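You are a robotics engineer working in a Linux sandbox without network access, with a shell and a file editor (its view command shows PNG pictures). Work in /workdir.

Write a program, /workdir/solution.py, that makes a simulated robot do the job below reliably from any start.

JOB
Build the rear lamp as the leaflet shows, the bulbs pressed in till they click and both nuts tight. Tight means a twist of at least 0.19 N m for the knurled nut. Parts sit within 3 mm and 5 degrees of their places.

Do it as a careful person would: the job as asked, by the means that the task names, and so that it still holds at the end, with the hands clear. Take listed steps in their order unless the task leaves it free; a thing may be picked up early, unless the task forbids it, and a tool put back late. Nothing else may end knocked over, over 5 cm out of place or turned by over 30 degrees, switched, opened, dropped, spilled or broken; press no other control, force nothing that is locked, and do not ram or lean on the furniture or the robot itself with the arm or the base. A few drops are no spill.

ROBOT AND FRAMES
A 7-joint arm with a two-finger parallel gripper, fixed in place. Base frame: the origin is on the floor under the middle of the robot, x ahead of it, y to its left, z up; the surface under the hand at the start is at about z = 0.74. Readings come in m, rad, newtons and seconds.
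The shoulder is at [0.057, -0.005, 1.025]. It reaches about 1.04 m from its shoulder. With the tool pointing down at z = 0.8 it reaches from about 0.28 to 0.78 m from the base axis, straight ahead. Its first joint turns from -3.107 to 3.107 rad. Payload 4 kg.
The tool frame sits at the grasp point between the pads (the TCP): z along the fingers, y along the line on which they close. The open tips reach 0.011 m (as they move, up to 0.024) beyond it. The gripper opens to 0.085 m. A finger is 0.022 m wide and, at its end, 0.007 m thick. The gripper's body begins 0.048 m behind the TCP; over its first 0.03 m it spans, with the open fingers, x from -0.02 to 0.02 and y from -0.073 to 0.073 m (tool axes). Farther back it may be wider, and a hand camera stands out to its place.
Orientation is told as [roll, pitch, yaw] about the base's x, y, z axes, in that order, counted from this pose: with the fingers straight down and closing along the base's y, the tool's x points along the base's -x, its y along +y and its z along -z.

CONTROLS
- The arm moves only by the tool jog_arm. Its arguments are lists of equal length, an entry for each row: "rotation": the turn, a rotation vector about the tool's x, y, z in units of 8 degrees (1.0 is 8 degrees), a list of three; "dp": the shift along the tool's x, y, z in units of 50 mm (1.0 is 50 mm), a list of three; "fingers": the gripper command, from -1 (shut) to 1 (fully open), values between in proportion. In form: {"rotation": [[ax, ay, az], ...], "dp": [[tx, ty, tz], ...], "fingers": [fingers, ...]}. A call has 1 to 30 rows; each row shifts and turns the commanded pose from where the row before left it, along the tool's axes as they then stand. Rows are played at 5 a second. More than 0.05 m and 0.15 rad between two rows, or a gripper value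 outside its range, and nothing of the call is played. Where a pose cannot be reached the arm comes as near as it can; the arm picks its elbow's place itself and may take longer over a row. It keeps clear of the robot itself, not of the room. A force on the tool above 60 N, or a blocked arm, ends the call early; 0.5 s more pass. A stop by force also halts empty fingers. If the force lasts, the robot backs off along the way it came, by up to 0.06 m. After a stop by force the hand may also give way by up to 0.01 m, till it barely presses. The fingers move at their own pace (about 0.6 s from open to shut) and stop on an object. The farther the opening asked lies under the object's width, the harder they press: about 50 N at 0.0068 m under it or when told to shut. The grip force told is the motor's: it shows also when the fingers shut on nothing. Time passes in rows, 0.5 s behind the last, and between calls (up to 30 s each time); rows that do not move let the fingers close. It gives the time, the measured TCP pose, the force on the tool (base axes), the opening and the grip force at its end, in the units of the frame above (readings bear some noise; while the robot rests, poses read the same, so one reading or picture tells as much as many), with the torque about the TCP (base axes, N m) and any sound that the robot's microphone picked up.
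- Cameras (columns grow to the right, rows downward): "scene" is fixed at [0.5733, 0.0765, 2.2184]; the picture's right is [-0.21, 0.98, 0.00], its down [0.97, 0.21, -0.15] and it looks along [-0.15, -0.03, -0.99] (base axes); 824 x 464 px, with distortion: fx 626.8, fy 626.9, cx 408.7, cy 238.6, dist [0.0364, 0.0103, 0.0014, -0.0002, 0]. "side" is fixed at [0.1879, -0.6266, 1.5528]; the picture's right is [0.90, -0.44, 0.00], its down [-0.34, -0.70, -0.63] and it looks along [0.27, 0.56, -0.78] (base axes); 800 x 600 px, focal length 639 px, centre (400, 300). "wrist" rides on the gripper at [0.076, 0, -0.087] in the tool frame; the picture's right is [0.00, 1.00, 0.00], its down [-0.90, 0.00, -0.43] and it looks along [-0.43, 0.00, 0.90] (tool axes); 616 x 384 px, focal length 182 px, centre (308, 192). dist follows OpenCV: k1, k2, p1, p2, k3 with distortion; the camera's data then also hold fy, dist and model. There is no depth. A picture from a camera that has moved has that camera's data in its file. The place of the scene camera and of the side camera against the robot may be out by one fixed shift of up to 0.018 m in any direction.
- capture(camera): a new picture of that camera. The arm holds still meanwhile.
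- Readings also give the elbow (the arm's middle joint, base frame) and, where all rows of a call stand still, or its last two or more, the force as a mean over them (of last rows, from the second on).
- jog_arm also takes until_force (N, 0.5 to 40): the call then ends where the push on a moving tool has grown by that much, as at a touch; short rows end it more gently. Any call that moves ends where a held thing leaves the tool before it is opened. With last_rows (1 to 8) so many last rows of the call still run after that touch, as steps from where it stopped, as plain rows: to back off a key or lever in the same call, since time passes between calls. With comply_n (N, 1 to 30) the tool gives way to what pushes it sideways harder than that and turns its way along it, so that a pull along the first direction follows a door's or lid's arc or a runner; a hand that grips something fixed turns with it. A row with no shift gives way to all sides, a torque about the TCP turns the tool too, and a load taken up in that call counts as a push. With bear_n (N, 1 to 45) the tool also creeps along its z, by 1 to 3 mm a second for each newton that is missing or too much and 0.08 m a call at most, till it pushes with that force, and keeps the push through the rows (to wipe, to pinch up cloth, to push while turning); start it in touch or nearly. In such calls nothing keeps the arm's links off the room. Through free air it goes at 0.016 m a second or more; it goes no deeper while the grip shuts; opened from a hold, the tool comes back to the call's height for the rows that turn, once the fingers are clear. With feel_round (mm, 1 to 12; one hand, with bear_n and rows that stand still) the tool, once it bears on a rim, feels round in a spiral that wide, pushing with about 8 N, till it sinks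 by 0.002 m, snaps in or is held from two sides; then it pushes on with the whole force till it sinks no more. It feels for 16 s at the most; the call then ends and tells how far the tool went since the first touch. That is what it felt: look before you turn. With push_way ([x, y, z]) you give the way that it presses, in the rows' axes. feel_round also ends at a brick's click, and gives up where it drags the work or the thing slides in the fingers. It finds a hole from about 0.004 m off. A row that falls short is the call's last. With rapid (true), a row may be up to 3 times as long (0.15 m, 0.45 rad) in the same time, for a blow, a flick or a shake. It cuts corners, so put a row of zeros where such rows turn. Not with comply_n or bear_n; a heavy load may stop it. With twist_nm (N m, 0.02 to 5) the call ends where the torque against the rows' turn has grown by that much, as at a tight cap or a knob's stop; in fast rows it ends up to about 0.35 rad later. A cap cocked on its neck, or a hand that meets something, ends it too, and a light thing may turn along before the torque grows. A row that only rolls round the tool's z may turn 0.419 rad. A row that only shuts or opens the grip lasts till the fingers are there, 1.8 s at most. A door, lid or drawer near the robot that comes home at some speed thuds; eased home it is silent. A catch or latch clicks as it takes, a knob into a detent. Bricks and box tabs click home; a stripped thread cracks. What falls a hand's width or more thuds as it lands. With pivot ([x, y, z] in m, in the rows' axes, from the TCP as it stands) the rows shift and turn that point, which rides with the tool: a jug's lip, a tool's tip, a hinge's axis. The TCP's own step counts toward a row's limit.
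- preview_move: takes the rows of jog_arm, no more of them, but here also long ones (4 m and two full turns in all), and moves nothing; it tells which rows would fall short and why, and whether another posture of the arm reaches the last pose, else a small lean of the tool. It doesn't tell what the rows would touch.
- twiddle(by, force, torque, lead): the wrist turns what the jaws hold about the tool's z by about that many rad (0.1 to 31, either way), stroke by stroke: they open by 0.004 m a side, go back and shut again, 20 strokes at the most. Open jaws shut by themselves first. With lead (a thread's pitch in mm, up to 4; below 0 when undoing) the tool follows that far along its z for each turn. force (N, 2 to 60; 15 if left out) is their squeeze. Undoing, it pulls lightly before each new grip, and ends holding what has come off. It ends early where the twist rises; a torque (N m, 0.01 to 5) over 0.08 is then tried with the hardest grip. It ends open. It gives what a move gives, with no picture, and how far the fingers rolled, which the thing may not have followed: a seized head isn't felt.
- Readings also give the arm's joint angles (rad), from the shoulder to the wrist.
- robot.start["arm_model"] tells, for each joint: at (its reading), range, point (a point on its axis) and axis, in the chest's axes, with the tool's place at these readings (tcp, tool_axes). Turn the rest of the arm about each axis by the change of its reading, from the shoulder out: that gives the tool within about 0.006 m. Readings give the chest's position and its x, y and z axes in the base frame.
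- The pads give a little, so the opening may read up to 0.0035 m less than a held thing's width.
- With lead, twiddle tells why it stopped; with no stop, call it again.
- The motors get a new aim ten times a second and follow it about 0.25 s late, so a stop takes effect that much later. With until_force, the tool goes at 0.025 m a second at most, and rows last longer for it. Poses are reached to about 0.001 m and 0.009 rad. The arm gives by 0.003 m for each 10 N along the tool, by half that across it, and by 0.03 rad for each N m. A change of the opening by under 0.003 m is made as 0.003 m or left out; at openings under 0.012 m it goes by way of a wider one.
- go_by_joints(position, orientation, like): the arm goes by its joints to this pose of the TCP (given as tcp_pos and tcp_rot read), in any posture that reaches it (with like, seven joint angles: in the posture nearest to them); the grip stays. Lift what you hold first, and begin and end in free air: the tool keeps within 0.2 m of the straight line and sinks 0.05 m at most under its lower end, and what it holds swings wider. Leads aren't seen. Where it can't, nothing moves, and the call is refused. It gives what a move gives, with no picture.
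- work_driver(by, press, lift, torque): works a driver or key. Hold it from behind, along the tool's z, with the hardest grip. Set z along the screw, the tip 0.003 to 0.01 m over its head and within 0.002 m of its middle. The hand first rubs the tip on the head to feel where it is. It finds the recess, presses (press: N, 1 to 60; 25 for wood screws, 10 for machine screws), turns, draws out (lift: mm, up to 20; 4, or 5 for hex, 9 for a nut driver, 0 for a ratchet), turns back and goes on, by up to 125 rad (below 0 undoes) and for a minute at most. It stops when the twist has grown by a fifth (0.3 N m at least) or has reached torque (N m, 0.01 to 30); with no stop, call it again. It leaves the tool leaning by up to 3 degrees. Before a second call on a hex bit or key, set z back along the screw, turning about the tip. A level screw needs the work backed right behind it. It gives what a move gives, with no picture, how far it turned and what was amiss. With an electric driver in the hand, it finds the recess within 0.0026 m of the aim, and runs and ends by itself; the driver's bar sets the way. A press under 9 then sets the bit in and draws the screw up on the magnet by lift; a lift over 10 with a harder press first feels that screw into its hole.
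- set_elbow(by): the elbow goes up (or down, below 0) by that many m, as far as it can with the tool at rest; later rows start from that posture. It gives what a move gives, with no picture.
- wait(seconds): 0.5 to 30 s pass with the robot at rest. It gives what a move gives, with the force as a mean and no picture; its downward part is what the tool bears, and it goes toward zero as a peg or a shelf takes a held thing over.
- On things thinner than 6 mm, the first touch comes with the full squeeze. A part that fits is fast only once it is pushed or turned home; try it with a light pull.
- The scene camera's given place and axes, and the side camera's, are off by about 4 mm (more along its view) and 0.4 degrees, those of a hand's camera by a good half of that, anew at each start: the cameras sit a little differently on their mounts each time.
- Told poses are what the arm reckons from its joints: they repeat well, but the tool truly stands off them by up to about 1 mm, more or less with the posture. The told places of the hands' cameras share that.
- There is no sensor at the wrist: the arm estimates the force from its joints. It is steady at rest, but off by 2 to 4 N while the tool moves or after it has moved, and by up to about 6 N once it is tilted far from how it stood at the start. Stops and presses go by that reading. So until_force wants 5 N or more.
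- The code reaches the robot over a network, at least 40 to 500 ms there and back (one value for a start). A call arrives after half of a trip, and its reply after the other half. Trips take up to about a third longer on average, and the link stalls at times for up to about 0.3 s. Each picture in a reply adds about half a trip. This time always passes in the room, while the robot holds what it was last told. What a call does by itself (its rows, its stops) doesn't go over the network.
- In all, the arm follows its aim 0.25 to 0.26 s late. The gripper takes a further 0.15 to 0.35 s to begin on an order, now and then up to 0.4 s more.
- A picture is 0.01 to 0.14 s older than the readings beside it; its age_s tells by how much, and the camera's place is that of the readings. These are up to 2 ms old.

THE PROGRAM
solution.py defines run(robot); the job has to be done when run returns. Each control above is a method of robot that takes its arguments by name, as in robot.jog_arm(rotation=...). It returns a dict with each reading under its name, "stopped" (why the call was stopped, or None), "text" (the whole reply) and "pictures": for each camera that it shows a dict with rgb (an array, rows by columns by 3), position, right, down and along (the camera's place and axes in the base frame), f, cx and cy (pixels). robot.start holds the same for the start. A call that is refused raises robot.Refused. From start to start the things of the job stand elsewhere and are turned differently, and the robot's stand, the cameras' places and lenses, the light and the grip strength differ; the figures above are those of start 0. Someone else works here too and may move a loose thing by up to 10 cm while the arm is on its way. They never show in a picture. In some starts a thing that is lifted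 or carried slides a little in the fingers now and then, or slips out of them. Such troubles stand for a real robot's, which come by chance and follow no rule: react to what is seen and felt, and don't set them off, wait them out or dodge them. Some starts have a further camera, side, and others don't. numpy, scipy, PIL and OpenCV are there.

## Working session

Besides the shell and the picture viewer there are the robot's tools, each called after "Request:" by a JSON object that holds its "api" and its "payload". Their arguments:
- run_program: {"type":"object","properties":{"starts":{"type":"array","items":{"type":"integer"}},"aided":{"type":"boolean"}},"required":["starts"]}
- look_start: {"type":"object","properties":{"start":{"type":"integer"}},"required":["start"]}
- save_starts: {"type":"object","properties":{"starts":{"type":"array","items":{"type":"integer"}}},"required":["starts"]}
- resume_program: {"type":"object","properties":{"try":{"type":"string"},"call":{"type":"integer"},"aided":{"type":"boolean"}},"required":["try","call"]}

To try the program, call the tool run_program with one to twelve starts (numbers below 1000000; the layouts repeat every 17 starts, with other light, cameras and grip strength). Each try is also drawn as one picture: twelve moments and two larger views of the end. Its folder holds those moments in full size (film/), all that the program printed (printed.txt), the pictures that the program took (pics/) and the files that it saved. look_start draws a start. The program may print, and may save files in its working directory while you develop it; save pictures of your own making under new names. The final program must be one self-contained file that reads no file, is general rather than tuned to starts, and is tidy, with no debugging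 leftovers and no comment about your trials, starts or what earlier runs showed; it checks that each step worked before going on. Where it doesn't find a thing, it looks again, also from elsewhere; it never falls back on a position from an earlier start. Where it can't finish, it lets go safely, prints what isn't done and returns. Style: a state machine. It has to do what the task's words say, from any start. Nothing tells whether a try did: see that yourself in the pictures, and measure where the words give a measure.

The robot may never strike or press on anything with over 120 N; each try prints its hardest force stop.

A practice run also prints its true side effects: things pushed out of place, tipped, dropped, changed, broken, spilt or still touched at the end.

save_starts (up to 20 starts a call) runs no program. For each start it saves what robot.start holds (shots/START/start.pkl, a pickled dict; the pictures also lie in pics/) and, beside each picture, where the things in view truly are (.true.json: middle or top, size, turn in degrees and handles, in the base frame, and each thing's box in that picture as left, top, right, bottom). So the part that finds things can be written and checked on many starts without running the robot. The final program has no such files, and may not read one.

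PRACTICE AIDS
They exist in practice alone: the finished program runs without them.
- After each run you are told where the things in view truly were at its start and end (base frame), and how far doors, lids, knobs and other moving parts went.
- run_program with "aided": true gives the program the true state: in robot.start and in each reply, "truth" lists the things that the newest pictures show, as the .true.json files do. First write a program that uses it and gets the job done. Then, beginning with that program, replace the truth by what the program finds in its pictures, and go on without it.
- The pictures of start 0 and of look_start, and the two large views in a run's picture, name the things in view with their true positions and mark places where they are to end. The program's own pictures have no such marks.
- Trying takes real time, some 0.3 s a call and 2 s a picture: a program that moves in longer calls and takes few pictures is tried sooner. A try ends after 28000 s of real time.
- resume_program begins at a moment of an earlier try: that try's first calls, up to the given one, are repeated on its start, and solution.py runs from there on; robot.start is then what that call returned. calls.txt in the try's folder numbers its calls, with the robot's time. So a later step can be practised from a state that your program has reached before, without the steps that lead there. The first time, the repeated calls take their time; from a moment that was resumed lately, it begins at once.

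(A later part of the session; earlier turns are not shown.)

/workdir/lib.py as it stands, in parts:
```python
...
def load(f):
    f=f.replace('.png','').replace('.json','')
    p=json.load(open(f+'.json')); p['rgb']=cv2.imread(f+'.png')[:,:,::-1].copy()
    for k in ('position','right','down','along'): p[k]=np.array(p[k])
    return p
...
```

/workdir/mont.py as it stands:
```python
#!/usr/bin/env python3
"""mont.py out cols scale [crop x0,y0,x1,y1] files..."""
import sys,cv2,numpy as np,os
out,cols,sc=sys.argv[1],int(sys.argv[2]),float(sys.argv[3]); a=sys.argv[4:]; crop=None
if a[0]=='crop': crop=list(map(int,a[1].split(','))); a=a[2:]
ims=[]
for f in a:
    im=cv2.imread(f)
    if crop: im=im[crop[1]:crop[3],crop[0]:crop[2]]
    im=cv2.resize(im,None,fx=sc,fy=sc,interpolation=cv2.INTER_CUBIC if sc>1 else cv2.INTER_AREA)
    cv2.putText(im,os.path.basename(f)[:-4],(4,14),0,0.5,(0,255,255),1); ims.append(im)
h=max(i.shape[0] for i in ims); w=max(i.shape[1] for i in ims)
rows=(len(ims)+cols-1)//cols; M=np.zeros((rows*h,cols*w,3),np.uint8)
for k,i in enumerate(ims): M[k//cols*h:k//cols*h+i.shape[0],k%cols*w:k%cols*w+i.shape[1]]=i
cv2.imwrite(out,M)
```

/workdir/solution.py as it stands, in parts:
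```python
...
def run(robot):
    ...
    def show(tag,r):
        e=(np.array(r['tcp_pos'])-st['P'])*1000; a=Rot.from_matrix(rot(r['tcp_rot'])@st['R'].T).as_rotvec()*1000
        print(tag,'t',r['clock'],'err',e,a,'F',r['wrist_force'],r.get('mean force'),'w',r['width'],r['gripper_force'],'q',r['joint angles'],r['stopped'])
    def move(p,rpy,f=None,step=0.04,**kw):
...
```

View /workdir/v/a.png

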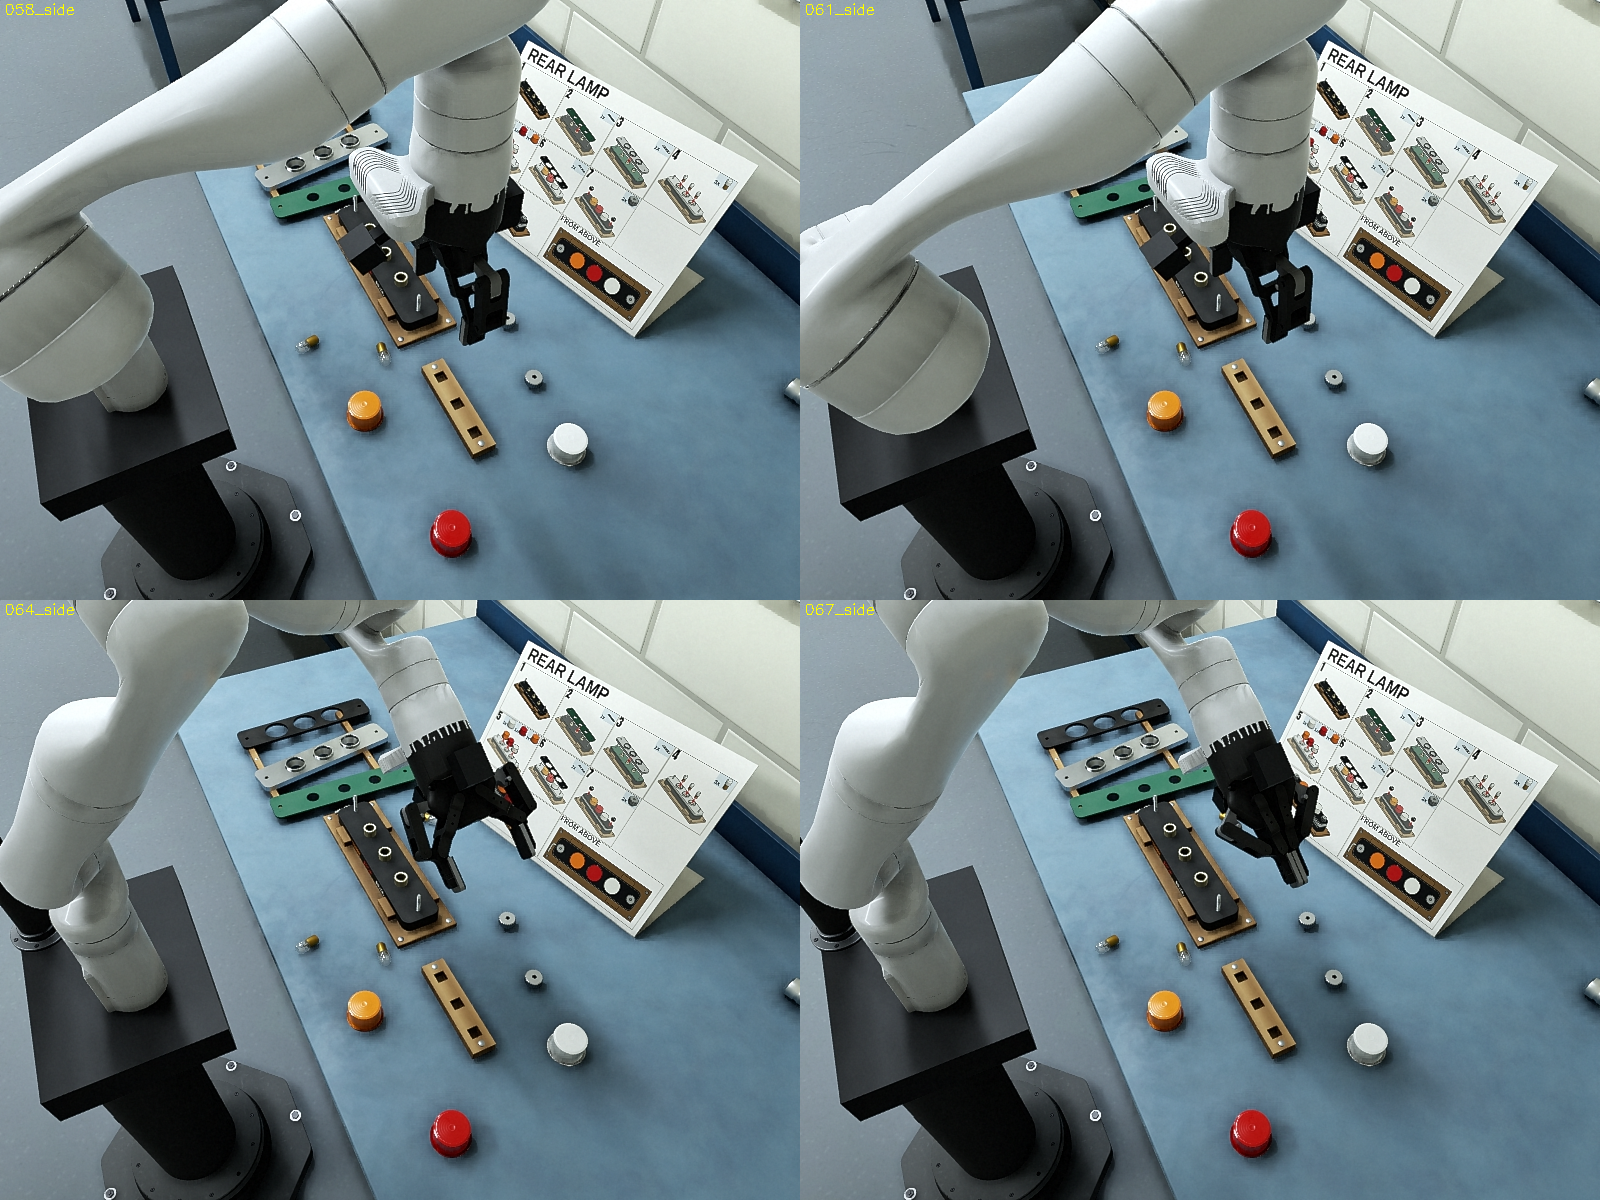

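```bash
mkdir -p /workdir/src && cd /workdir && cat > src/00_head.py <<'EOF'
"""Builds the rear lamp: gasket, reflector, bulbs, lenses, bezel, nuts."""
import math

import cv2
import numpy as np
from scipy.optimize import least_squares
from scipy.spatial.transform import Rotation

EOF
cat > src/10_geometry.py <<'EOF'
# ---------------------------------------------------------------- geometry

UP = np.array([0.0, 0.0, 1.0])
TOOL_DOWN = np.diag([-1.0, 1.0, -1.0])


def vec(*values):
    return np.array(values, float)


def norm(v):
    return float(np.linalg.norm(v))


def unit(v):
    return np.asarray(v, float) / max(norm(v), 1e-12)


def flat(v):
    return vec(v[0], v[1], 0.0)


def heading(angle):
    return vec(math.cos(angle), math.sin(angle), 0.0)


def bearing(v):
    return math.atan2(v[1], v[0])


def wrap(angle):
    return (angle + math.pi) % (2 * math.pi) - math.pi


def turn(rotvec):
    """Rotation matrix of a rotation vector."""
    return cv2.Rodrigues(np.asarray(rotvec, float).reshape(3, 1))[0]


def turn_of(matrix):
    """Rotation vector of a rotation matrix."""
    return Rotation.from_matrix(matrix).as_rotvec()


def swing(a, b):
    """The smallest rotation vector that takes direction a to direction b."""
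    axis = np.cross(a, b)
    return unit(axis) * math.atan2(norm(axis), float(np.dot(a, b)))


class Pose:
    """A rigid frame: origin p, axes in the columns of R."""

    def __init__(self, p=(0.0, 0.0, 0.0), R=None):
        self.p = np.array(p, float)
        self.R = np.eye(3) if R is None else np.array(R, float)

    def __matmul__(self, other):
        return Pose(self.p + self.R @ other.p, self.R @ other.R)

    def __call__(self, points):
        return np.asarray(points, float) @ self.R.T + self.p

    def inv(self):
        return Pose(-self.R.T @ self.p, self.R.T)

    def shifted(self, by):
        return Pose(self.p + by, self.R)

    def raised(self, by):
        return self.shifted(UP * by)

    def at_height(self, z):
        return self.raised(z - self.p[2])

    def nudged(self, x):
        """Shifted by x[:3] and turned by x[3:], both in its own axes."""
        return self @ Pose(x[:3], turn(x[3:6]))

    @property
    def yaw(self):
        return bearing(self.R[:, 0])

    @property
    def tilt(self):
        return math.acos(min(1.0, abs(self.R[2, 2])))


def upright(p, yaw=0.0):
    return Pose(p, turn(UP * yaw))


def tool_axes(yaw, pitch=0.0, roll=0.0):
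    """Tool axes; a positive pitch points the fingers towards the heading yaw, with the camera below."""
    return turn(UP * yaw) @ turn([roll, 0, 0]) @ turn([0, -pitch, 0]) @ TOOL_DOWN


EOF
cat > src/20_arm.py <<'EOF'
# ---------------------------------------------------------------- the arm

OPEN = 0.085
ROW_SHIFT, ROW_TURN, MAX_ROWS = 0.05, math.radians(8), 30


def tip_reach(width):
    """How far the finger tips stand beyond the TCP at this opening."""
    return math.sqrt(0.0571 ** 2 - (width / 2 - 0.0049) ** 2) - 0.0327


class Trouble(Exception):
    """A step did not work; the state machine decides what to do about it."""


class Kinematics:
    """The arm's joints, from the model that the robot gives."""

    def __init__(self, start):
        model = start["arm_model"]
        chest = Pose(start["chest position"], np.array(start["chest axes"]).T)
        self.at = np.array(model["at"])
        self.low, self.high = np.array(model["range"]).T
        self.points = chest(model["point"])
        self.axes = np.array([unit(chest.R @ a) for a in model["axis"]])
        self.tool = chest @ Pose(model["tcp"], Rotation.from_matrix(np.array(model["tool_axes"]).T).as_matrix())
        self.shoulder = vec(*self.points[0, :2], self.points[1, 2])
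        self.upper = norm(self.points[3] - self.points[1])
        self.fore = norm(self.points[5] - self.points[3])
        self.hand = norm(self.tool.p - self.points[5])

    def forward(self, q):
        """The tool's pose, and each joint's point and axis."""
        R, p = np.eye(3), np.zeros(3)
        points, axes = np.empty((7, 3)), np.empty((7, 3))
        for i in range(7):
            points[i], axes[i] = R @ self.points[i] + p, R @ self.axes[i]
            R = R @ turn(self.axes[i] * (q[i] - self.at[i]))
            p = points[i] - R @ self.points[i]
        return Pose(p, R) @ self.tool, points, axes

    def slack(self, pose):
        """How much farther the wrist could stretch at this pose, in m."""
        return self.upper + self.fore - norm(pose.p - self.hand * pose.R[:, 2] - self.shoulder)

    def solve(self, pose, q, keep_elbow_up=False):
        """The joint angles next to q that reach the pose, limits aside; None if there are none."""
        q = np.array(q, float)
        for _ in range(40):
            now, points, axes = self.forward(q)
            error = np.r_[pose.p - now.p, 0.3 * turn_of(pose.R @ now.R.T)]
            if norm(error) < 3e-4:
                return q
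            J = np.vstack([np.cross(axes, now.p - points).T, 0.3 * axes.T])
            if keep_elbow_up:
                J[:, 2] = 0
            step = J.T @ np.linalg.solve(J @ J.T + 1e-4 * np.eye(6), error)
            q += step * min(1.0, 0.4 / max(np.abs(step).max(), 1e-9))
        return None

    def posture(self, pose):
        """The elbow-up joint angles for a pose; None if it is out of reach."""
        wrist = pose.p - self.hand * pose.R[:, 2] - self.shoulder
        a, b, c = self.upper, self.fore, norm(wrist)
        if not 0.25 < c < a + b - 0.002:
            return None
        lift = math.acos(wrist[2] / c) - math.acos((a * a + c * c - b * b) / (2 * a * c))
        bend = math.pi - math.acos((a * a + b * b - c * c) / (2 * a * b))
        q = vec(bearing(wrist), lift, 0, bend, 0, 0, 0)
        straight, _, axes = self.forward(q)
        ahead, side = straight.R[:, 2], axes[5]
        q[5] = norm(swing(ahead, pose.R[:, 2]))
        q[4] = swing(side, unit(np.cross(ahead, pose.R[:, 2]))) @ axes[4]
        bent, _, axes = self.forward(q)
        q[6] = turn_of(pose.R @ bent.R.T) @ axes[6]
        return self.solve(pose, q, keep_elbow_up=True)

    def margin(self, q):
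        """The least distance of any joint from its ends, in rad."""
        return -1.0 if q is None else float(np.minimum(q - self.low, self.high - q).min())

    def ease(self, pose):
        """Above 0 where the pose is well within reach and away from a straight wrist; 1 is ample."""
        q = self.posture(pose)
        if q is None:
            return -1.0
        return min(1.0, (self.slack(pose) - 0.008) / 0.04, (self.margin(q) - 0.15) / 0.35, (abs(q[5]) - 0.3) / 0.3)

    def follow(self, path, q):
        """The least joint margin along a path of poses."""
        least = math.inf
        for pose in path:
            q = self.solve(pose, q)
            if q is None:
                return -1.0
            least = min(least, self.margin(q))
        return least


def line(a, b, shift=0.04, angle=0.12, extra_turns=0):
    """Poses from a to b, a row apart; the lean and the turn about the vertical change evenly."""
    leans = [swing(-UP, pose.R[:, 2]) for pose in (a, b)]
    yaws = [bearing((turn(-lean) @ pose.R @ TOOL_DOWN)[:, 0]) for lean, pose in zip(leans, (a, b))]
    spin = wrap(yaws[1] - yaws[0]) + 2 * math.pi * extra_turns
    rows = max(1, math.ceil(norm(b.p - a.p) / shift), math.ceil((abs(spin) + norm(leans[1] - leans[0])) / angle))
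    return [Pose(a.p + (b.p - a.p) * t,
                 turn(leans[0] + (leans[1] - leans[0]) * t) @ turn(UP * (yaws[0] + spin * t)) @ TOOL_DOWN)
            for t in np.arange(1, rows + 1) / rows]


class Arm:
    """Moves the tool to poses in the base frame and keeps the last readings."""

    def __init__(self, robot):
        self.robot = robot
        self.kin = Kinematics(robot.start)
        self.opening = robot.start["width"]
        self.heard = ""
        self.read(robot.start)
        self.aim = self.pose

    def read(self, reply):
        self.reply = reply
        self.pose = Pose(reply["tcp_pos"], Rotation.from_euler("xyz", reply["tcp_rot"]).as_matrix() @ TOOL_DOWN)
        self.joints = np.array(reply["joint angles"])
        self.width = reply["width"]
        self.force = np.array(reply.get("mean force", reply["wrist_force"]))
        self.stopped = reply["stopped"]
        self.heard += " ".join(row for row in reply["text"].splitlines() if "sound" in row or "heard" in row)

    def call(self, name, **arguments):
        """Runs a control that leaves the aim where the tool ends."""
        self.read(getattr(self.robot, name)(**arguments))
        self.aim = self.pose

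    def play(self, path, **options):
        """Plays poses as rows; False if the robot stopped early."""
        fingers = float(np.clip(2 * self.opening / OPEN - 1, -1, 1))
        for first in range(0, len(path), MAX_ROWS):
            rows = path[first:first + MAX_ROWS]
            steps = [a.inv() @ b for a, b in zip([self.aim] + rows, rows)]
            self.read(self.robot.jog_arm(rotation=[(turn_of(s.R) / ROW_TURN).tolist() for s in steps],
                                         dp=[(s.p / ROW_SHIFT).tolist() for s in steps],
                                         fingers=[fingers] * len(steps), **options))
            self.aim = rows[-1]
            if self.stopped:
                self.aim = Pose(self.pose.p, min(rows, key=lambda row: norm(row.p - self.pose.p)).R)
            if norm(turn_of(self.aim.R.T @ self.pose.R)) > 0.03 or norm(self.aim.p - self.pose.p) > 0.02:
                self.aim = self.pose
            if self.stopped:
                return False
        return True

    def reached(self, goal, within=0.004):
        return norm(goal.p - self.pose.p) < within and norm(turn_of(goal.R.T @ self.pose.R)) < 10 * within

    def move(self, goal, shift=0.04, **options):
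        """A straight move; False if it was stopped."""
        return self.play(line(self.aim, goal, shift), **options)

    def settle(self, goal, within=0.0005, tries=3):
        """Takes out what is left between the measured pose and a goal close by."""
        for _ in range(tries):
            shift, spin = goal.p - self.pose.p, turn_of(goal.R @ self.pose.R.T)
            if norm(shift) < within and norm(spin) < 12 * within:
                break
            self.move(Pose(self.aim.p + 0.8 * shift, turn(0.7 * spin) @ self.aim.R))
        self.aim = Pose(goal.p, self.aim.R) if self.reached(goal, 0.0015) else self.aim

    def grip(self, opening):
        self.opening = opening
        self.play([self.aim])

    def rest(self, seconds=0.5):
        self.read(self.robot.wait(seconds=seconds))

    def travel(self, goal, height, shift=0.04):
        """Goes up to a height, across and down to the goal, turning the way that the joints allow."""
        start = self.aim.at_height(max(self.aim.p[2], min(height, self.aim.p[2] + 0.5)))
        over = goal.at_height(max(goal.p[2], height))
        rise = line(self.aim, start, shift) if start.p[2] > self.aim.p[2] + 1e-3 else []
        sink = line(over, goal, shift) if over.p[2] > goal.p[2] + 1e-3 else []
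        ways = sorted((line(start, over, shift, extra_turns=k) for k in (0, 1, -1)), key=len)
        floor = min(0.1, self.kin.margin(self.joints) - 0.02)
        way = next((w for w in ways if self.kin.follow(rise + w + sink, self.joints) > floor), None)
        if way is not None and not self.play(rise + way + sink) and "force" in self.stopped:
            raise Trouble("the hand met something on its way")
        if not self.reached(goal, 0.012):
            self.repose(over)
            self.move(goal, shift)
        if not self.reached(goal, 0.0015):
            self.aim = self.pose
            self.move(goal)
        if not self.reached(goal, 0.006):
            raise Trouble("a pose could not be reached")

    def repose(self, goal):
        """Goes by the joints into the elbow-up posture, high above the bench."""
        high = goal.at_height(max(goal.p[2], 0.98))
        q = self.kin.posture(high)
        if self.kin.margin(q) <= 0:
            high, q = goal, self.kin.posture(goal)
        if self.kin.margin(q) <= 0:
            raise Trouble("a pose is out of reach")
        if self.aim.p[2] < 0.98:
            self.move(self.aim.at_height(0.98))
        angles = Rotation.from_matrix(high.R @ TOOL_DOWN).as_euler("xyz")
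        try:
            self.call("go_by_joints", position=high.p.tolist(), orientation=angles.tolist(), like=q.tolist())
        except self.robot.Refused as refusal:
            raise Trouble(f"no way by the joints: {refusal}") from None
        self.aim = high if self.reached(high) else self.pose


EOF
cat > build.sh <<'EOF'
#!/bin/bash
# build.sh extra... : concatenates src/*.py and the extra files into solution.py
cd /workdir; cat src/*.py "$@" > solution.py; python3 -m py_compile solution.py
EOF
chmod +x build.sh; mkdir -p exp
cat > exp/common.py <<'EOF'
np.set_printoptions(precision=4,suppress=True,linewidth=200)
def show(arm,tag=''):
    r=arm.reply
    print(tag,'t',r['clock'],'p',arm.pose.p,'err',((arm.pose.p-arm.aim.p)*1000).round(1),(turn_of(arm.pose.R@arm.aim.R.T)*1000).round(0),'F',arm.force,'T',r['torque'],'w',r['width'],r['gripper_force'],'q',arm.joints.round(2),r['stopped'],arm.heard)
    known={'stopped','text','clock','tcp_pos','tcp_rot','wrist_force','mean force','torque','width','gripper_force','joint angles','elbow','chest position','chest axes','truth','pictures','arm_model',"joints allow a turn about the tool's z of"}
    ex={k:v for k,v in r.items() if k not in known}
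    if ex: print('    ',ex)
def look_pose(target,dist,yaw,pitch,off=0.0):
    R=tool_axes(yaw,pitch); d=R@vec(-math.sin(off),0,math.cos(off))
    return Pose(np.array(target)-dist*d-R@vec(0.076,0,-0.087),R)
EOF
cat > exp/e1.py <<'EOF'
def run(robot):
    import pickle
    arm=Arm(robot); shots=[]
    def cap(tag):
        p=robot.capture(camera='wrist')['pictures']['wrist']; shots.append((tag,p,arm.width,arm.pose.p,arm.pose.R,arm.joints)); show(arm,tag)
    H=vec(0.489,0.0515,0.78)
    arm.repose(Pose([0.45,0.05,1.05],tool_axes(0))); show(arm,'repose'); print(arm.kin.posture(arm.aim))
    for yaw,pitch,dist,off in [(0,0,0.2,0.2),(0,0,0.15,0.1),(0,-0.4,0.17,0.3),(0,0.4,0.2,0.3),(-1.57,0,0.2,0.1),(-1.57,0.4,0.2,0.3),(-3.14,0,0.17,0.1),(-3.14,-0.4,0.17,0.3),(-3.9,0,0.2,0.2),(0.9,0,0.17,0.2)]:
        g=look_pose(H,dist,yaw,pitch,off); print(arm.kin.ease(g),arm.kin.posture(g))
        arm.travel(g,0.87); cap('housing')
    for name,t,yaw,pitch,dist in [('stud',(0.489,0.176,0.79),0,0.8,0.13),('stud',(0.489,-0.073,0.79),-0.6,0.7,0.13),('lens',(0.347,-0.193,0.756),-1.57,0.6,0.14),('lens',(0.347,-0.193,0.756),-1.57,-0.4,0.14),('white',(0.578,-0.36,0.756),-0.6,0.6,0.14),('nut',(0.594,-0.25,0.75),-1.57,0.6,0.13),('nut',(0.594,-0.25,0.75),-0.5,0,0.12),('bulb',(0.613,0.122,0.749),0.8,0,0.12),('bulb',(0.613,0.122,0.749),-0.8,-0.4,0.12),('bulb',(0.412,-0.112,0.749),0,0,0.14),('holder',(0.468,-0.23,0.76),0,0,0.13),('holder',(0.468,-0.23,0.76),-1.57,0.3,0.14),('refl',(0.499,0.361,0.77),0.15,0,0.15),('refl',(0.499,0.361,0.77),1.7,0,0.15),('refl',(0.499,0.361,0.77),1.5,0.6,0.18),('gask',(0.5,0.255,0.758),1.57,0,0.15),('bez',(0.503,0.481,0.76),1.57,0,0.15)]:
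        g=look_pose(t,dist,yaw,pitch,0.3)
        if g.p[2]<0.78: g=g.at_height(0.78)
        try: arm.travel(g,0.87); cap(name)
        except Trouble as e: print(name,e)
    arm.travel(Pose([0.45,-0.3,0.9],tool_axes(-0.5,-0.3)),0.9)
    for w in (0.085,0.07,0.058,0.045,0.035,0.026,0.018,0.0):
        arm.grip(w); cap('grip')
    arm.grip(0.085)
    arm.travel(Pose([0.4,-0.2,1.1],tool_axes(-0.45)),0.9); robot.capture(camera='side');robot.capture(camera='scene'); show(arm,'side')
    arm.travel(Pose([0.4,-0.2,1.1],tool_axes(1.1-0.1,-1.0)),0.9); robot.capture(camera='side');robot.capture(camera='scene'); show(arm,'side')
    pickle.dump(shots,open('shots.pkl','wb'))
EOF
./build.sh exp/common.py exp/e1.py; python3 -c "
import pickle,time
from solution import *
k=Kinematics(pickle.load(open('shots/0/start.pkl','rb')))
print(k.upper,k.fore,k.hand,k.shoulder)
t=time.time()
for yaw,pitch in [(0,0),(1,0),(-2,0.5),(-3,-0.5),(0,1.2)]:
    g=Pose([0.5,0.05,0.85],tool_axes(yaw,pitch)); print(k.posture(g),k.ease(g))
print(time.time()-t,[round(tip_reach(w),4) for w in (0,0.018,0.058,0.085)])
"
```

```text
0.4208067265991023 0.3143784247536653 0.30950040387697386 [0.0599 0.0001 1.0247]
[0.1101 0.5542 0.     1.8054 0.     0.7822 3.0318] -0.36410815133422936
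[ 0.1101  0.5543  0.      1.8052  0.      0.7823 -2.2514] 1.0
[0.351  0.777  0.     1.4962 0.3667 1.2562 0.6075] 1.0
[ 0.0969  0.4142  0.      2.318  -2.9083  0.0928  2.9489] -0.6905643969069949
None -1.0
0.02235245704650879 [0.0242, 0.0243, 0.0191, 0.0103]
```

Request:
{"api": "run_program", "payload": {"starts": [0]}}

```text
start 0: the program ran to its end; ended at 190 s after 90 calls; force stops 0; side effects: none; picture: runs/005_start0/film.png
truly, at the start (base frame, m): lamp gasket middle [0.5, 0.255, 0.756], turned -2.0 degrees; lamp reflector middle [0.499, 0.361, 0.762], turned 9.0 degrees; amber lens middle [0.347, -0.193, 0.756], turned 124.0 degrees; red lens middle [0.375, -0.397, 0.756], turned 115.0 degrees; white lens middle [0.578, -0.36, 0.756], turned -82.0 degrees; lamp bezel middle [0.503, 0.481, 0.757], turned 1.0 degrees; lamp bulb middle [0.613, 0.122, 0.749], turned -168.0 degrees; lamp bulb middle [0.313, -0.045, 0.749], turned 82.0 degrees; lamp bulb middle [0.412, -0.112, 0.749], turned 144.0 degrees; knurled nut middle [0.616, -0.14, 0.748], turned -62.0 degrees; knurled nut middle [0.594, -0.25, 0.748], turned -117.0 degrees
truly, at the end (base frame, m): lamp gasket middle [0.5, 0.255, 0.756], turned -2.0 degrees; lamp reflector middle [0.499, 0.361, 0.762], turned 9.0 degrees; amber lens middle [0.347, -0.193, 0.756], turned 124.0 degrees; red lens middle [0.375, -0.397, 0.756], turned 115.0 degrees; white lens middle [0.578, -0.36, 0.756], turned -82.0 degrees; lamp bezel middle [0.503, 0.481, 0.757], turned 1.0 degrees; lamp bulb middle [0.613, 0.122, 0.749], turned -168.0 degrees; lamp bulb middle [0.313, -0.045, 0.749], turned 82.0 degrees; lamp bulb middle [0.412, -0.112, 0.749], turned 144.0 degrees; knurled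 nut middle [0.616, -0.14, 0.748], turned -62.0 degrees; knurled nut middle [0.594, -0.25, 0.748], turned -117.0 degrees
2] err [ 0.3 -0.9 -0.1] [ 4.  2. -5.] F [0.  0.1 0.9] T [0.04, -0.07, 0.2] w 0.0851 0.1 q [ 0.99  0.89  0.52  1.28 -0.46  1.08 -1.86] None 
refl t 149.9 p [0.4978 0.3314 0.853 ] err [ 0.9 -0.5  0. ] [ 4. -4. -3.] F [ 0.2 -0.1 -0.1] T [-0.02, -0.2, 0.08] w 0.0851 0.1 q [ 0.45  0.66  0.14  1.82 -1.11  0.72 -1.1 ] None 
gask t 153.0 p [0.5003 0.2861 0.8142] err [ 0.3 -0.6 -0.1] [-0. -2. -1.] F [0.6 1.4 0.9] T [-0.15, -0.06, 0.03] w 0.0851 0.0 q [ 0.87  0.8   0.51  1.55 -0.46  0.92 -1.78] None 
bez t 156.4 p [0.504  0.5124 0.8166] err [ 1.  -0.3  0.3] [ 0.  0. -1.] F [-0.4  0.2 -0.1] T [-0.07, -0.1, -0.02] w 0.0851 0.1 q [ 1.02  1.13  0.52  0.76 -0.48  1.34 -2.23] None 
grip t 164.6 p [ 0.4503 -0.2997  0.8997] err [ 0.3  0.3 -0.3] [-8.  4. -3.] F [ 0.04  0.43 -0.31] T [-0.17, 0.04, 0.14] w 0.0851 0.1 q [-0.17  0.94  1.02  1.24 -0.6   1.6  -2.53] None 
grip t 166.5 p [ 0.4503 -0.2997  0.8998] err [ 0.3  0.3 -0.2] [-8.  4. -3.] F [ 0.05  0.4  -0.28] T [-0.14, 0.05, 0.14] w 0.07 0.0 q [-0.17  0.94  1.02  1.24 -0.6   1.6  -2.53] None 
grip t 168.4 p [ 0.4503 -0.2997  0.8998] err [ 0.3  0.3 -0.2] [-8.  4. -3.] F [ 0.02  0.44 -0.27] T [-0.17, 0.02, 0.14] w 0.0581 0.0 q [-0.17  0.94  1.02  1.24 -0.6   1.6  -2.53] None 
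grip t 170.3 p [ 0.4503 -0.2997  0.8998] err [ 0.3  0.3 -0.2] [-8.  4. -3.] F [ 0.04  0.42 -0.27] T [-0.17, 0.05, 0.15] w 0.0451 0.1 q [-0.17  0.94  1.02  1.24 -0.6   1.6  -2.53] None 
grip t 172.0 p [ 0.4503 -0.2997  0.8998] err [ 0.3  0.3 -0.2] [-8.  4. -3.] F [ 0.03  0.39 -0.28] T [-0.15, 0.04, 0.14] w 0.0352 0.1 q [-0.17  0.94  1.02  1.24 -0.6   1.6  -2.53] None 
grip t 173.7 p [ 0.4503 -0.2997  0.8998] err [ 0.3  0.3 -0.2] [-8.  4. -3.] F [ 0.03  0.4  -0.27] T [-0.13, 0.04, 0.14] w 0.026 0.2 q [-0.17  0.94  1.02  1.24 -0.6   1.6  -2.53] None 
grip t 175.6 p [ 0.4503 -0.2997  0.8998] err [ 0.3  0.3 -0.2] [-8.  4. -3.] F [ 0.05  0.44 -0.22] T [-0.18, 0.06, 0.15] w 0.018 0.0 q [-0.17  0.94  1.02  1.24 -0.6   1.6  -2.53] None 
grip t 177.5 p [ 0.4503 -0.2997  0.8998] err [ 0.3  0.3 -0.2] [-9.  5. -3.] F [ 0.02  0.42 -0.21] T [-0.17, 0.04, 0.15] w 0.0 37.8 q [-0.17  0.94  1.02  1.24 -0.6   1.6  -2.53] None 
side t 182.8 p [ 0.4003 -0.201   1.0995] err [ 0.3 -1.  -0.5] [0. 5. 2.] F [0.9 1.5 0.2] T [-0.1, 0.21, 0.05] w 0.0851 0.1 q [ 0.37  0.37  1.32  1.49 -0.35  1.56 -2.66] None 
side t 188.8 p [ 0.4004 -0.2009  1.1002] err [ 0.4 -0.9  0.2] [5. 7. 1.] F [1.6 0.6 3. ] T [0.14, -0.13, -0.1] w 0.0851 0.0 q [ 0.65  0.65  1.04  1.54  0.42  1.51 -1.85] None
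```

```bash
cd /workdir; head -42 runs/005_start0/printed.txt | sed 's/ F \[.*q / q /' | cut -c1-150; grep -c go_by runs/005_start0/calls.txt; ls runs/005_start0; python3 -c "
import pickle,cv2,numpy as np
S=pickle.load(open('runs/005_start0/shots.pkl','rb'))
ims=[]
for i,s in enumerate(S):
    im=s[1]['rgb'][:,:,::-1].copy(); cv2.imwrite(f'v/s{i:02d}.png',im)
print([(i,s[0]) for i,s in enumerate(S)])
"; ./mont.py v/a.png 4 2.2 crop 200,130,416,330 v/s1[0-9].png v/s2[0-1].png
```

```text
repose t 3.9 p [0.45   0.0498 1.0501] err [ 0.  -0.2  0.1] [ 1.  2. -3.] q [ 0.1   0.21 -0.03  1.6   0.    1.33  3.01] None 
[0.1241 0.2118 0.     1.6051 0.0001 1.3249 3.0178]
-0.37189455715812614 [0.1074 0.5386 0.     1.6708 0.     0.9323 3.0345]
housing t 5.7 p [0.5254 0.0513 0.8888] err [ 0.1 -0.2 -0.2] [ 2.  5. -3.] q [-0.04  0.56 -0.22  1.66  0.14  0.94  2.91] None 
-0.3872781488246146 [0.102  0.6544 0.     1.6345 0.     0.8529 3.0399]
housing t 7.4 p [0.5502 0.0517 0.8417] err [ 0.2  0.2 -0.6] [ 2.  3. -3.] q [-0.06  0.68 -0.26  1.62  0.21  0.87  2.86] None 
-0.47153881627071725 [ 0.0831  0.9128  0.      1.183  -0.0325  1.4448  3.0694]
housing t 10.0 p [0.5424 0.0519 0.8399] err [0.3 0.4 0.5] [-2.  0. -1.] q [-0.05  0.94 -0.28  1.18  0.16  1.45  2.92] None 
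-0.32498782152633904 [0.1752 0.276  0.     2.2803 0.3447 0.2025 2.6421]
housing t 12.9 p [0.4637 0.0515 0.8818] err [-0.3  0.  -0.6] [ 4. -3. -1.] q [ 0.07  0.28 -0.12  2.28  0.52  0.21  2.47] None 
1.0 [-0.0134  0.4602  0.      1.8011  0.0001  0.8805  1.5853]
housing t 17.6 p [ 0.4895 -0.0046  0.8925] err [ 0.5 -0.1  0.5] [ 0.  4. -3.] q [ 0.03  0.46  0.06  1.8  -0.03  0.89  1.61] None 
1.0 [0.4281 0.5924 0.     1.6941 0.4167 1.0674 0.9016]
housing t 19.7 p [0.4899 0.0765 0.8828] err [0.9 0.  0.4] [-5. -6. -5.] q [0.57 0.6  0.21 1.7  0.3  1.03 1.  ] None 
1.0 [ 0.1347  0.4131  0.      2.0188  0.0001  0.7099 -0.1328]
housing t 24.6 p [0.4299 0.0509 0.8627] err [-0.1 -0.5  0.5] [ 0. -4.  4.] q [ 0.48  0.43  0.46  2.04 -0.28  0.73  0.16] None 
-0.7319471485808948 [ 0.1951  0.3616  0.      2.4158  1.9406  0.0804 -2.1199]
housing t 27.3 p [0.4363 0.0518 0.8396] err [0.4 0.4 0.2] [ 0. -3.  2.] q [ 0.32  0.36  0.16  2.42 -0.4  -0.04  0.22] None 
1.0 [ 0.1844  0.4293  0.      1.868   0.0001  0.8445 -0.9425]
housing t 30.8 p [0.4629 0.0757 0.889 ] err [ 0.2 -0.7 -0. ] [-5.  2. -2.] q [ 0.68  0.49  0.69  1.88 -0.38  0.91 -0.56] None 
1.0 [ 0.1807  0.5738  0.      1.7243  0.      0.8437 -2.422 ]
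housing t 35.1 p [0.5151 0.0838 0.8588] err [-0.1 -0.8 -0.8] [-6.  2. -3.] q [ 0.8   0.76  1.01  1.75 -0.73  1.06 -1.77] None 
stud t 48.8 p [0.4884 0.1762 0.8423] err [-0.1  0.2 -0.6] [-1. -1.  3.] q [ 0.48  0.63 -0.3   2.43  2.25  0.86  0.26] None 
stud t 52.3 p [ 0.4935 -0.0756  0.8423] err [ 0.6  0.1 -0.4] [ 0. -3.  2.] q [ 0.07  0.53 -0.09  2.42  2.18  0.61  0.28] None 
lens t 57.2 p [ 0.3468 -0.1954  0.8141] err [-0.2 -0.2 -0. ] [-2.  2. -3.] q [0.1  0.58 0.23 2.38 1.31 0.49 0.39] None 
lens t 61.5 p [ 0.3472 -0.2428  0.7852] err [ 0.2  0.3 -0.4] [ 5. -2.  0.] q [-1.26  0.84 -0.55  1.78  0.16  0.91  2.26] None 
white t 67.0 p [ 0.5805 -0.3609  0.8146] err [0.7 0.3 0.5] [ 2. -4.  3.] q [-0.6   0.75  0.02  1.81  0.88 -0.04  2.26] None 
nut t 71.7 p [ 0.5945 -0.2595  0.8021] err [0.5 0.5 0.2] [-1. -2. -2.] q [-0.02  0.9   0.24  1.51  0.62  0.74  1.27] None 
nut t 76.8 p [ 0.6305 -0.2692  0.7806] err [0.9 0.2 0.6] [ 0.  0. -1.] q [-0.61  1.06 -0.39  1.06  0.38  1.09  2.86] None 
bulb t 88.6 p [0.6421 0.1518 0.7804] err [0.9 0.7 0.4] [-1. -6. -1.] q [ 0.6   1.04  0.73  1.25 -0.7   1.1  -2.15] None 
bulb t 100.5 p [0.6466 0.0884 0.7798] err [ 0.1  0.9 -0.2] [-2.  1. -0.] q [-0.12  1.18 -0.36  0.83  0.03  1.42  2.26] None 
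bulb t 113.9 p [ 0.4471 -0.1114  0.7946] err [ 0.5  0.6 -1.1] [-2. -3. -2.] q [ 0.38  0.81  1.01  2.02 -0.94  0.87 -1.97] None 
holder t 117.8 p [ 0.5052 -0.2302  0.7974] err [-0.4 -0.2  0.2] [-2. -2. -0.] q [ 0.08  0.94  0.98  1.67 -0.89  1.04 -1.94] None 
holder t 129.1 p [ 0.468  -0.2489  0.8161] err [-0.   0.4  1.2] [ 0. -1.  2.] q [-0.34  0.63  0.05  1.87  0.47  0.58  1.56] None 
refl t 135.6 p [0.5307 0.3648 0.826 ] err [ 0.4 -0.9 -0.3] [-2. -2. -5.] q [ 0.39  0.96 -0.58  1.2   0.53  1.12  2.29] None 
refl t 146.6 p [0.4952 0.3915 0.8262] err [ 0.3 -0.9 -0.1] [ 4.  2. -5.] q [ 0.99  0.89  0.52  1.28 -0.46  1.08 -1.86] None 
refl t 149.9 p [0.4978 0.3314 0.853 ] err [ 0.9 -0.5  0. ] [ 4. -4. -3.] q [ 0.45  0.66  0.14  1.82 -1.11  0.72 -1.1 ] None 
gask t 153.0 p [0.5003 0.2861 0.8142] err [ 0.3 -0.6 -0.1] [-0. -2. -1.] q [ 0.87  0.8   0.51  1.55 -0.46  0.92 -1.78] None 
bez t 156.4 p [0.504  0.5124 0.8166] err [ 1.  -0.3  0.3] [ 0.  0. -1.] q [ 1.02  1.13  0.52  0.76 -0.48  1.34 -2.23] None 
grip t 164.6 p [ 0.4503 -0.2997  0.8997] err [ 0.3  0.3 -0.3] [-8.  4. -3.] q [-0.17  0.94  1.02  1.24 -0.6   1.6  -2.53] None 
grip t 166.5 p [ 0.4503 -0.2997  0.8998] err [ 0.3  0.3 -0.2] [-8.  4. -3.] q [-0.17  0.94  1.02  1.24 -0.6   1.6  -2.53] None 
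grip t 168.4 p [ 0.4503 -0.2997  0.8998] err [ 0.3  0.3 -0.2] [-8.  4. -3.] q [-0.17  0.94  1.02  1.24 -0.6   1.6  -2.53] None 
2
calls.txt
film
film.png
pics
printed.txt
shots.pkl
solution.py
[(0, 'housing'), (1, 'housing'), (2, 'housing'), (3, 'housing'), (4, 'housing'), (5, 'housing'), (6, 'housing'), (7, 'housing'), (8, 'housing'), (9, 'housing'), (10, 'stud'), (11, 'stud'), (12, 'lens'), (13, 'lens'), (14, 'white'), (15, 'nut'), (16, 'nut'), (17, 'bulb'), (18, 'bulb'), (19, 'bulb'), (20, 'holder'), (21, 'holder'), (22, 'refl'), (23, 'refl'), (24, 'refl'), (25, 'gask'), (26, 'bez'), (27, 'grip'), (28, 'grip'), (29, 'grip'), (30, 'grip'), (31, 'grip'), (32, 'grip'), (33, 'grip'), (34, 'grip')]
```

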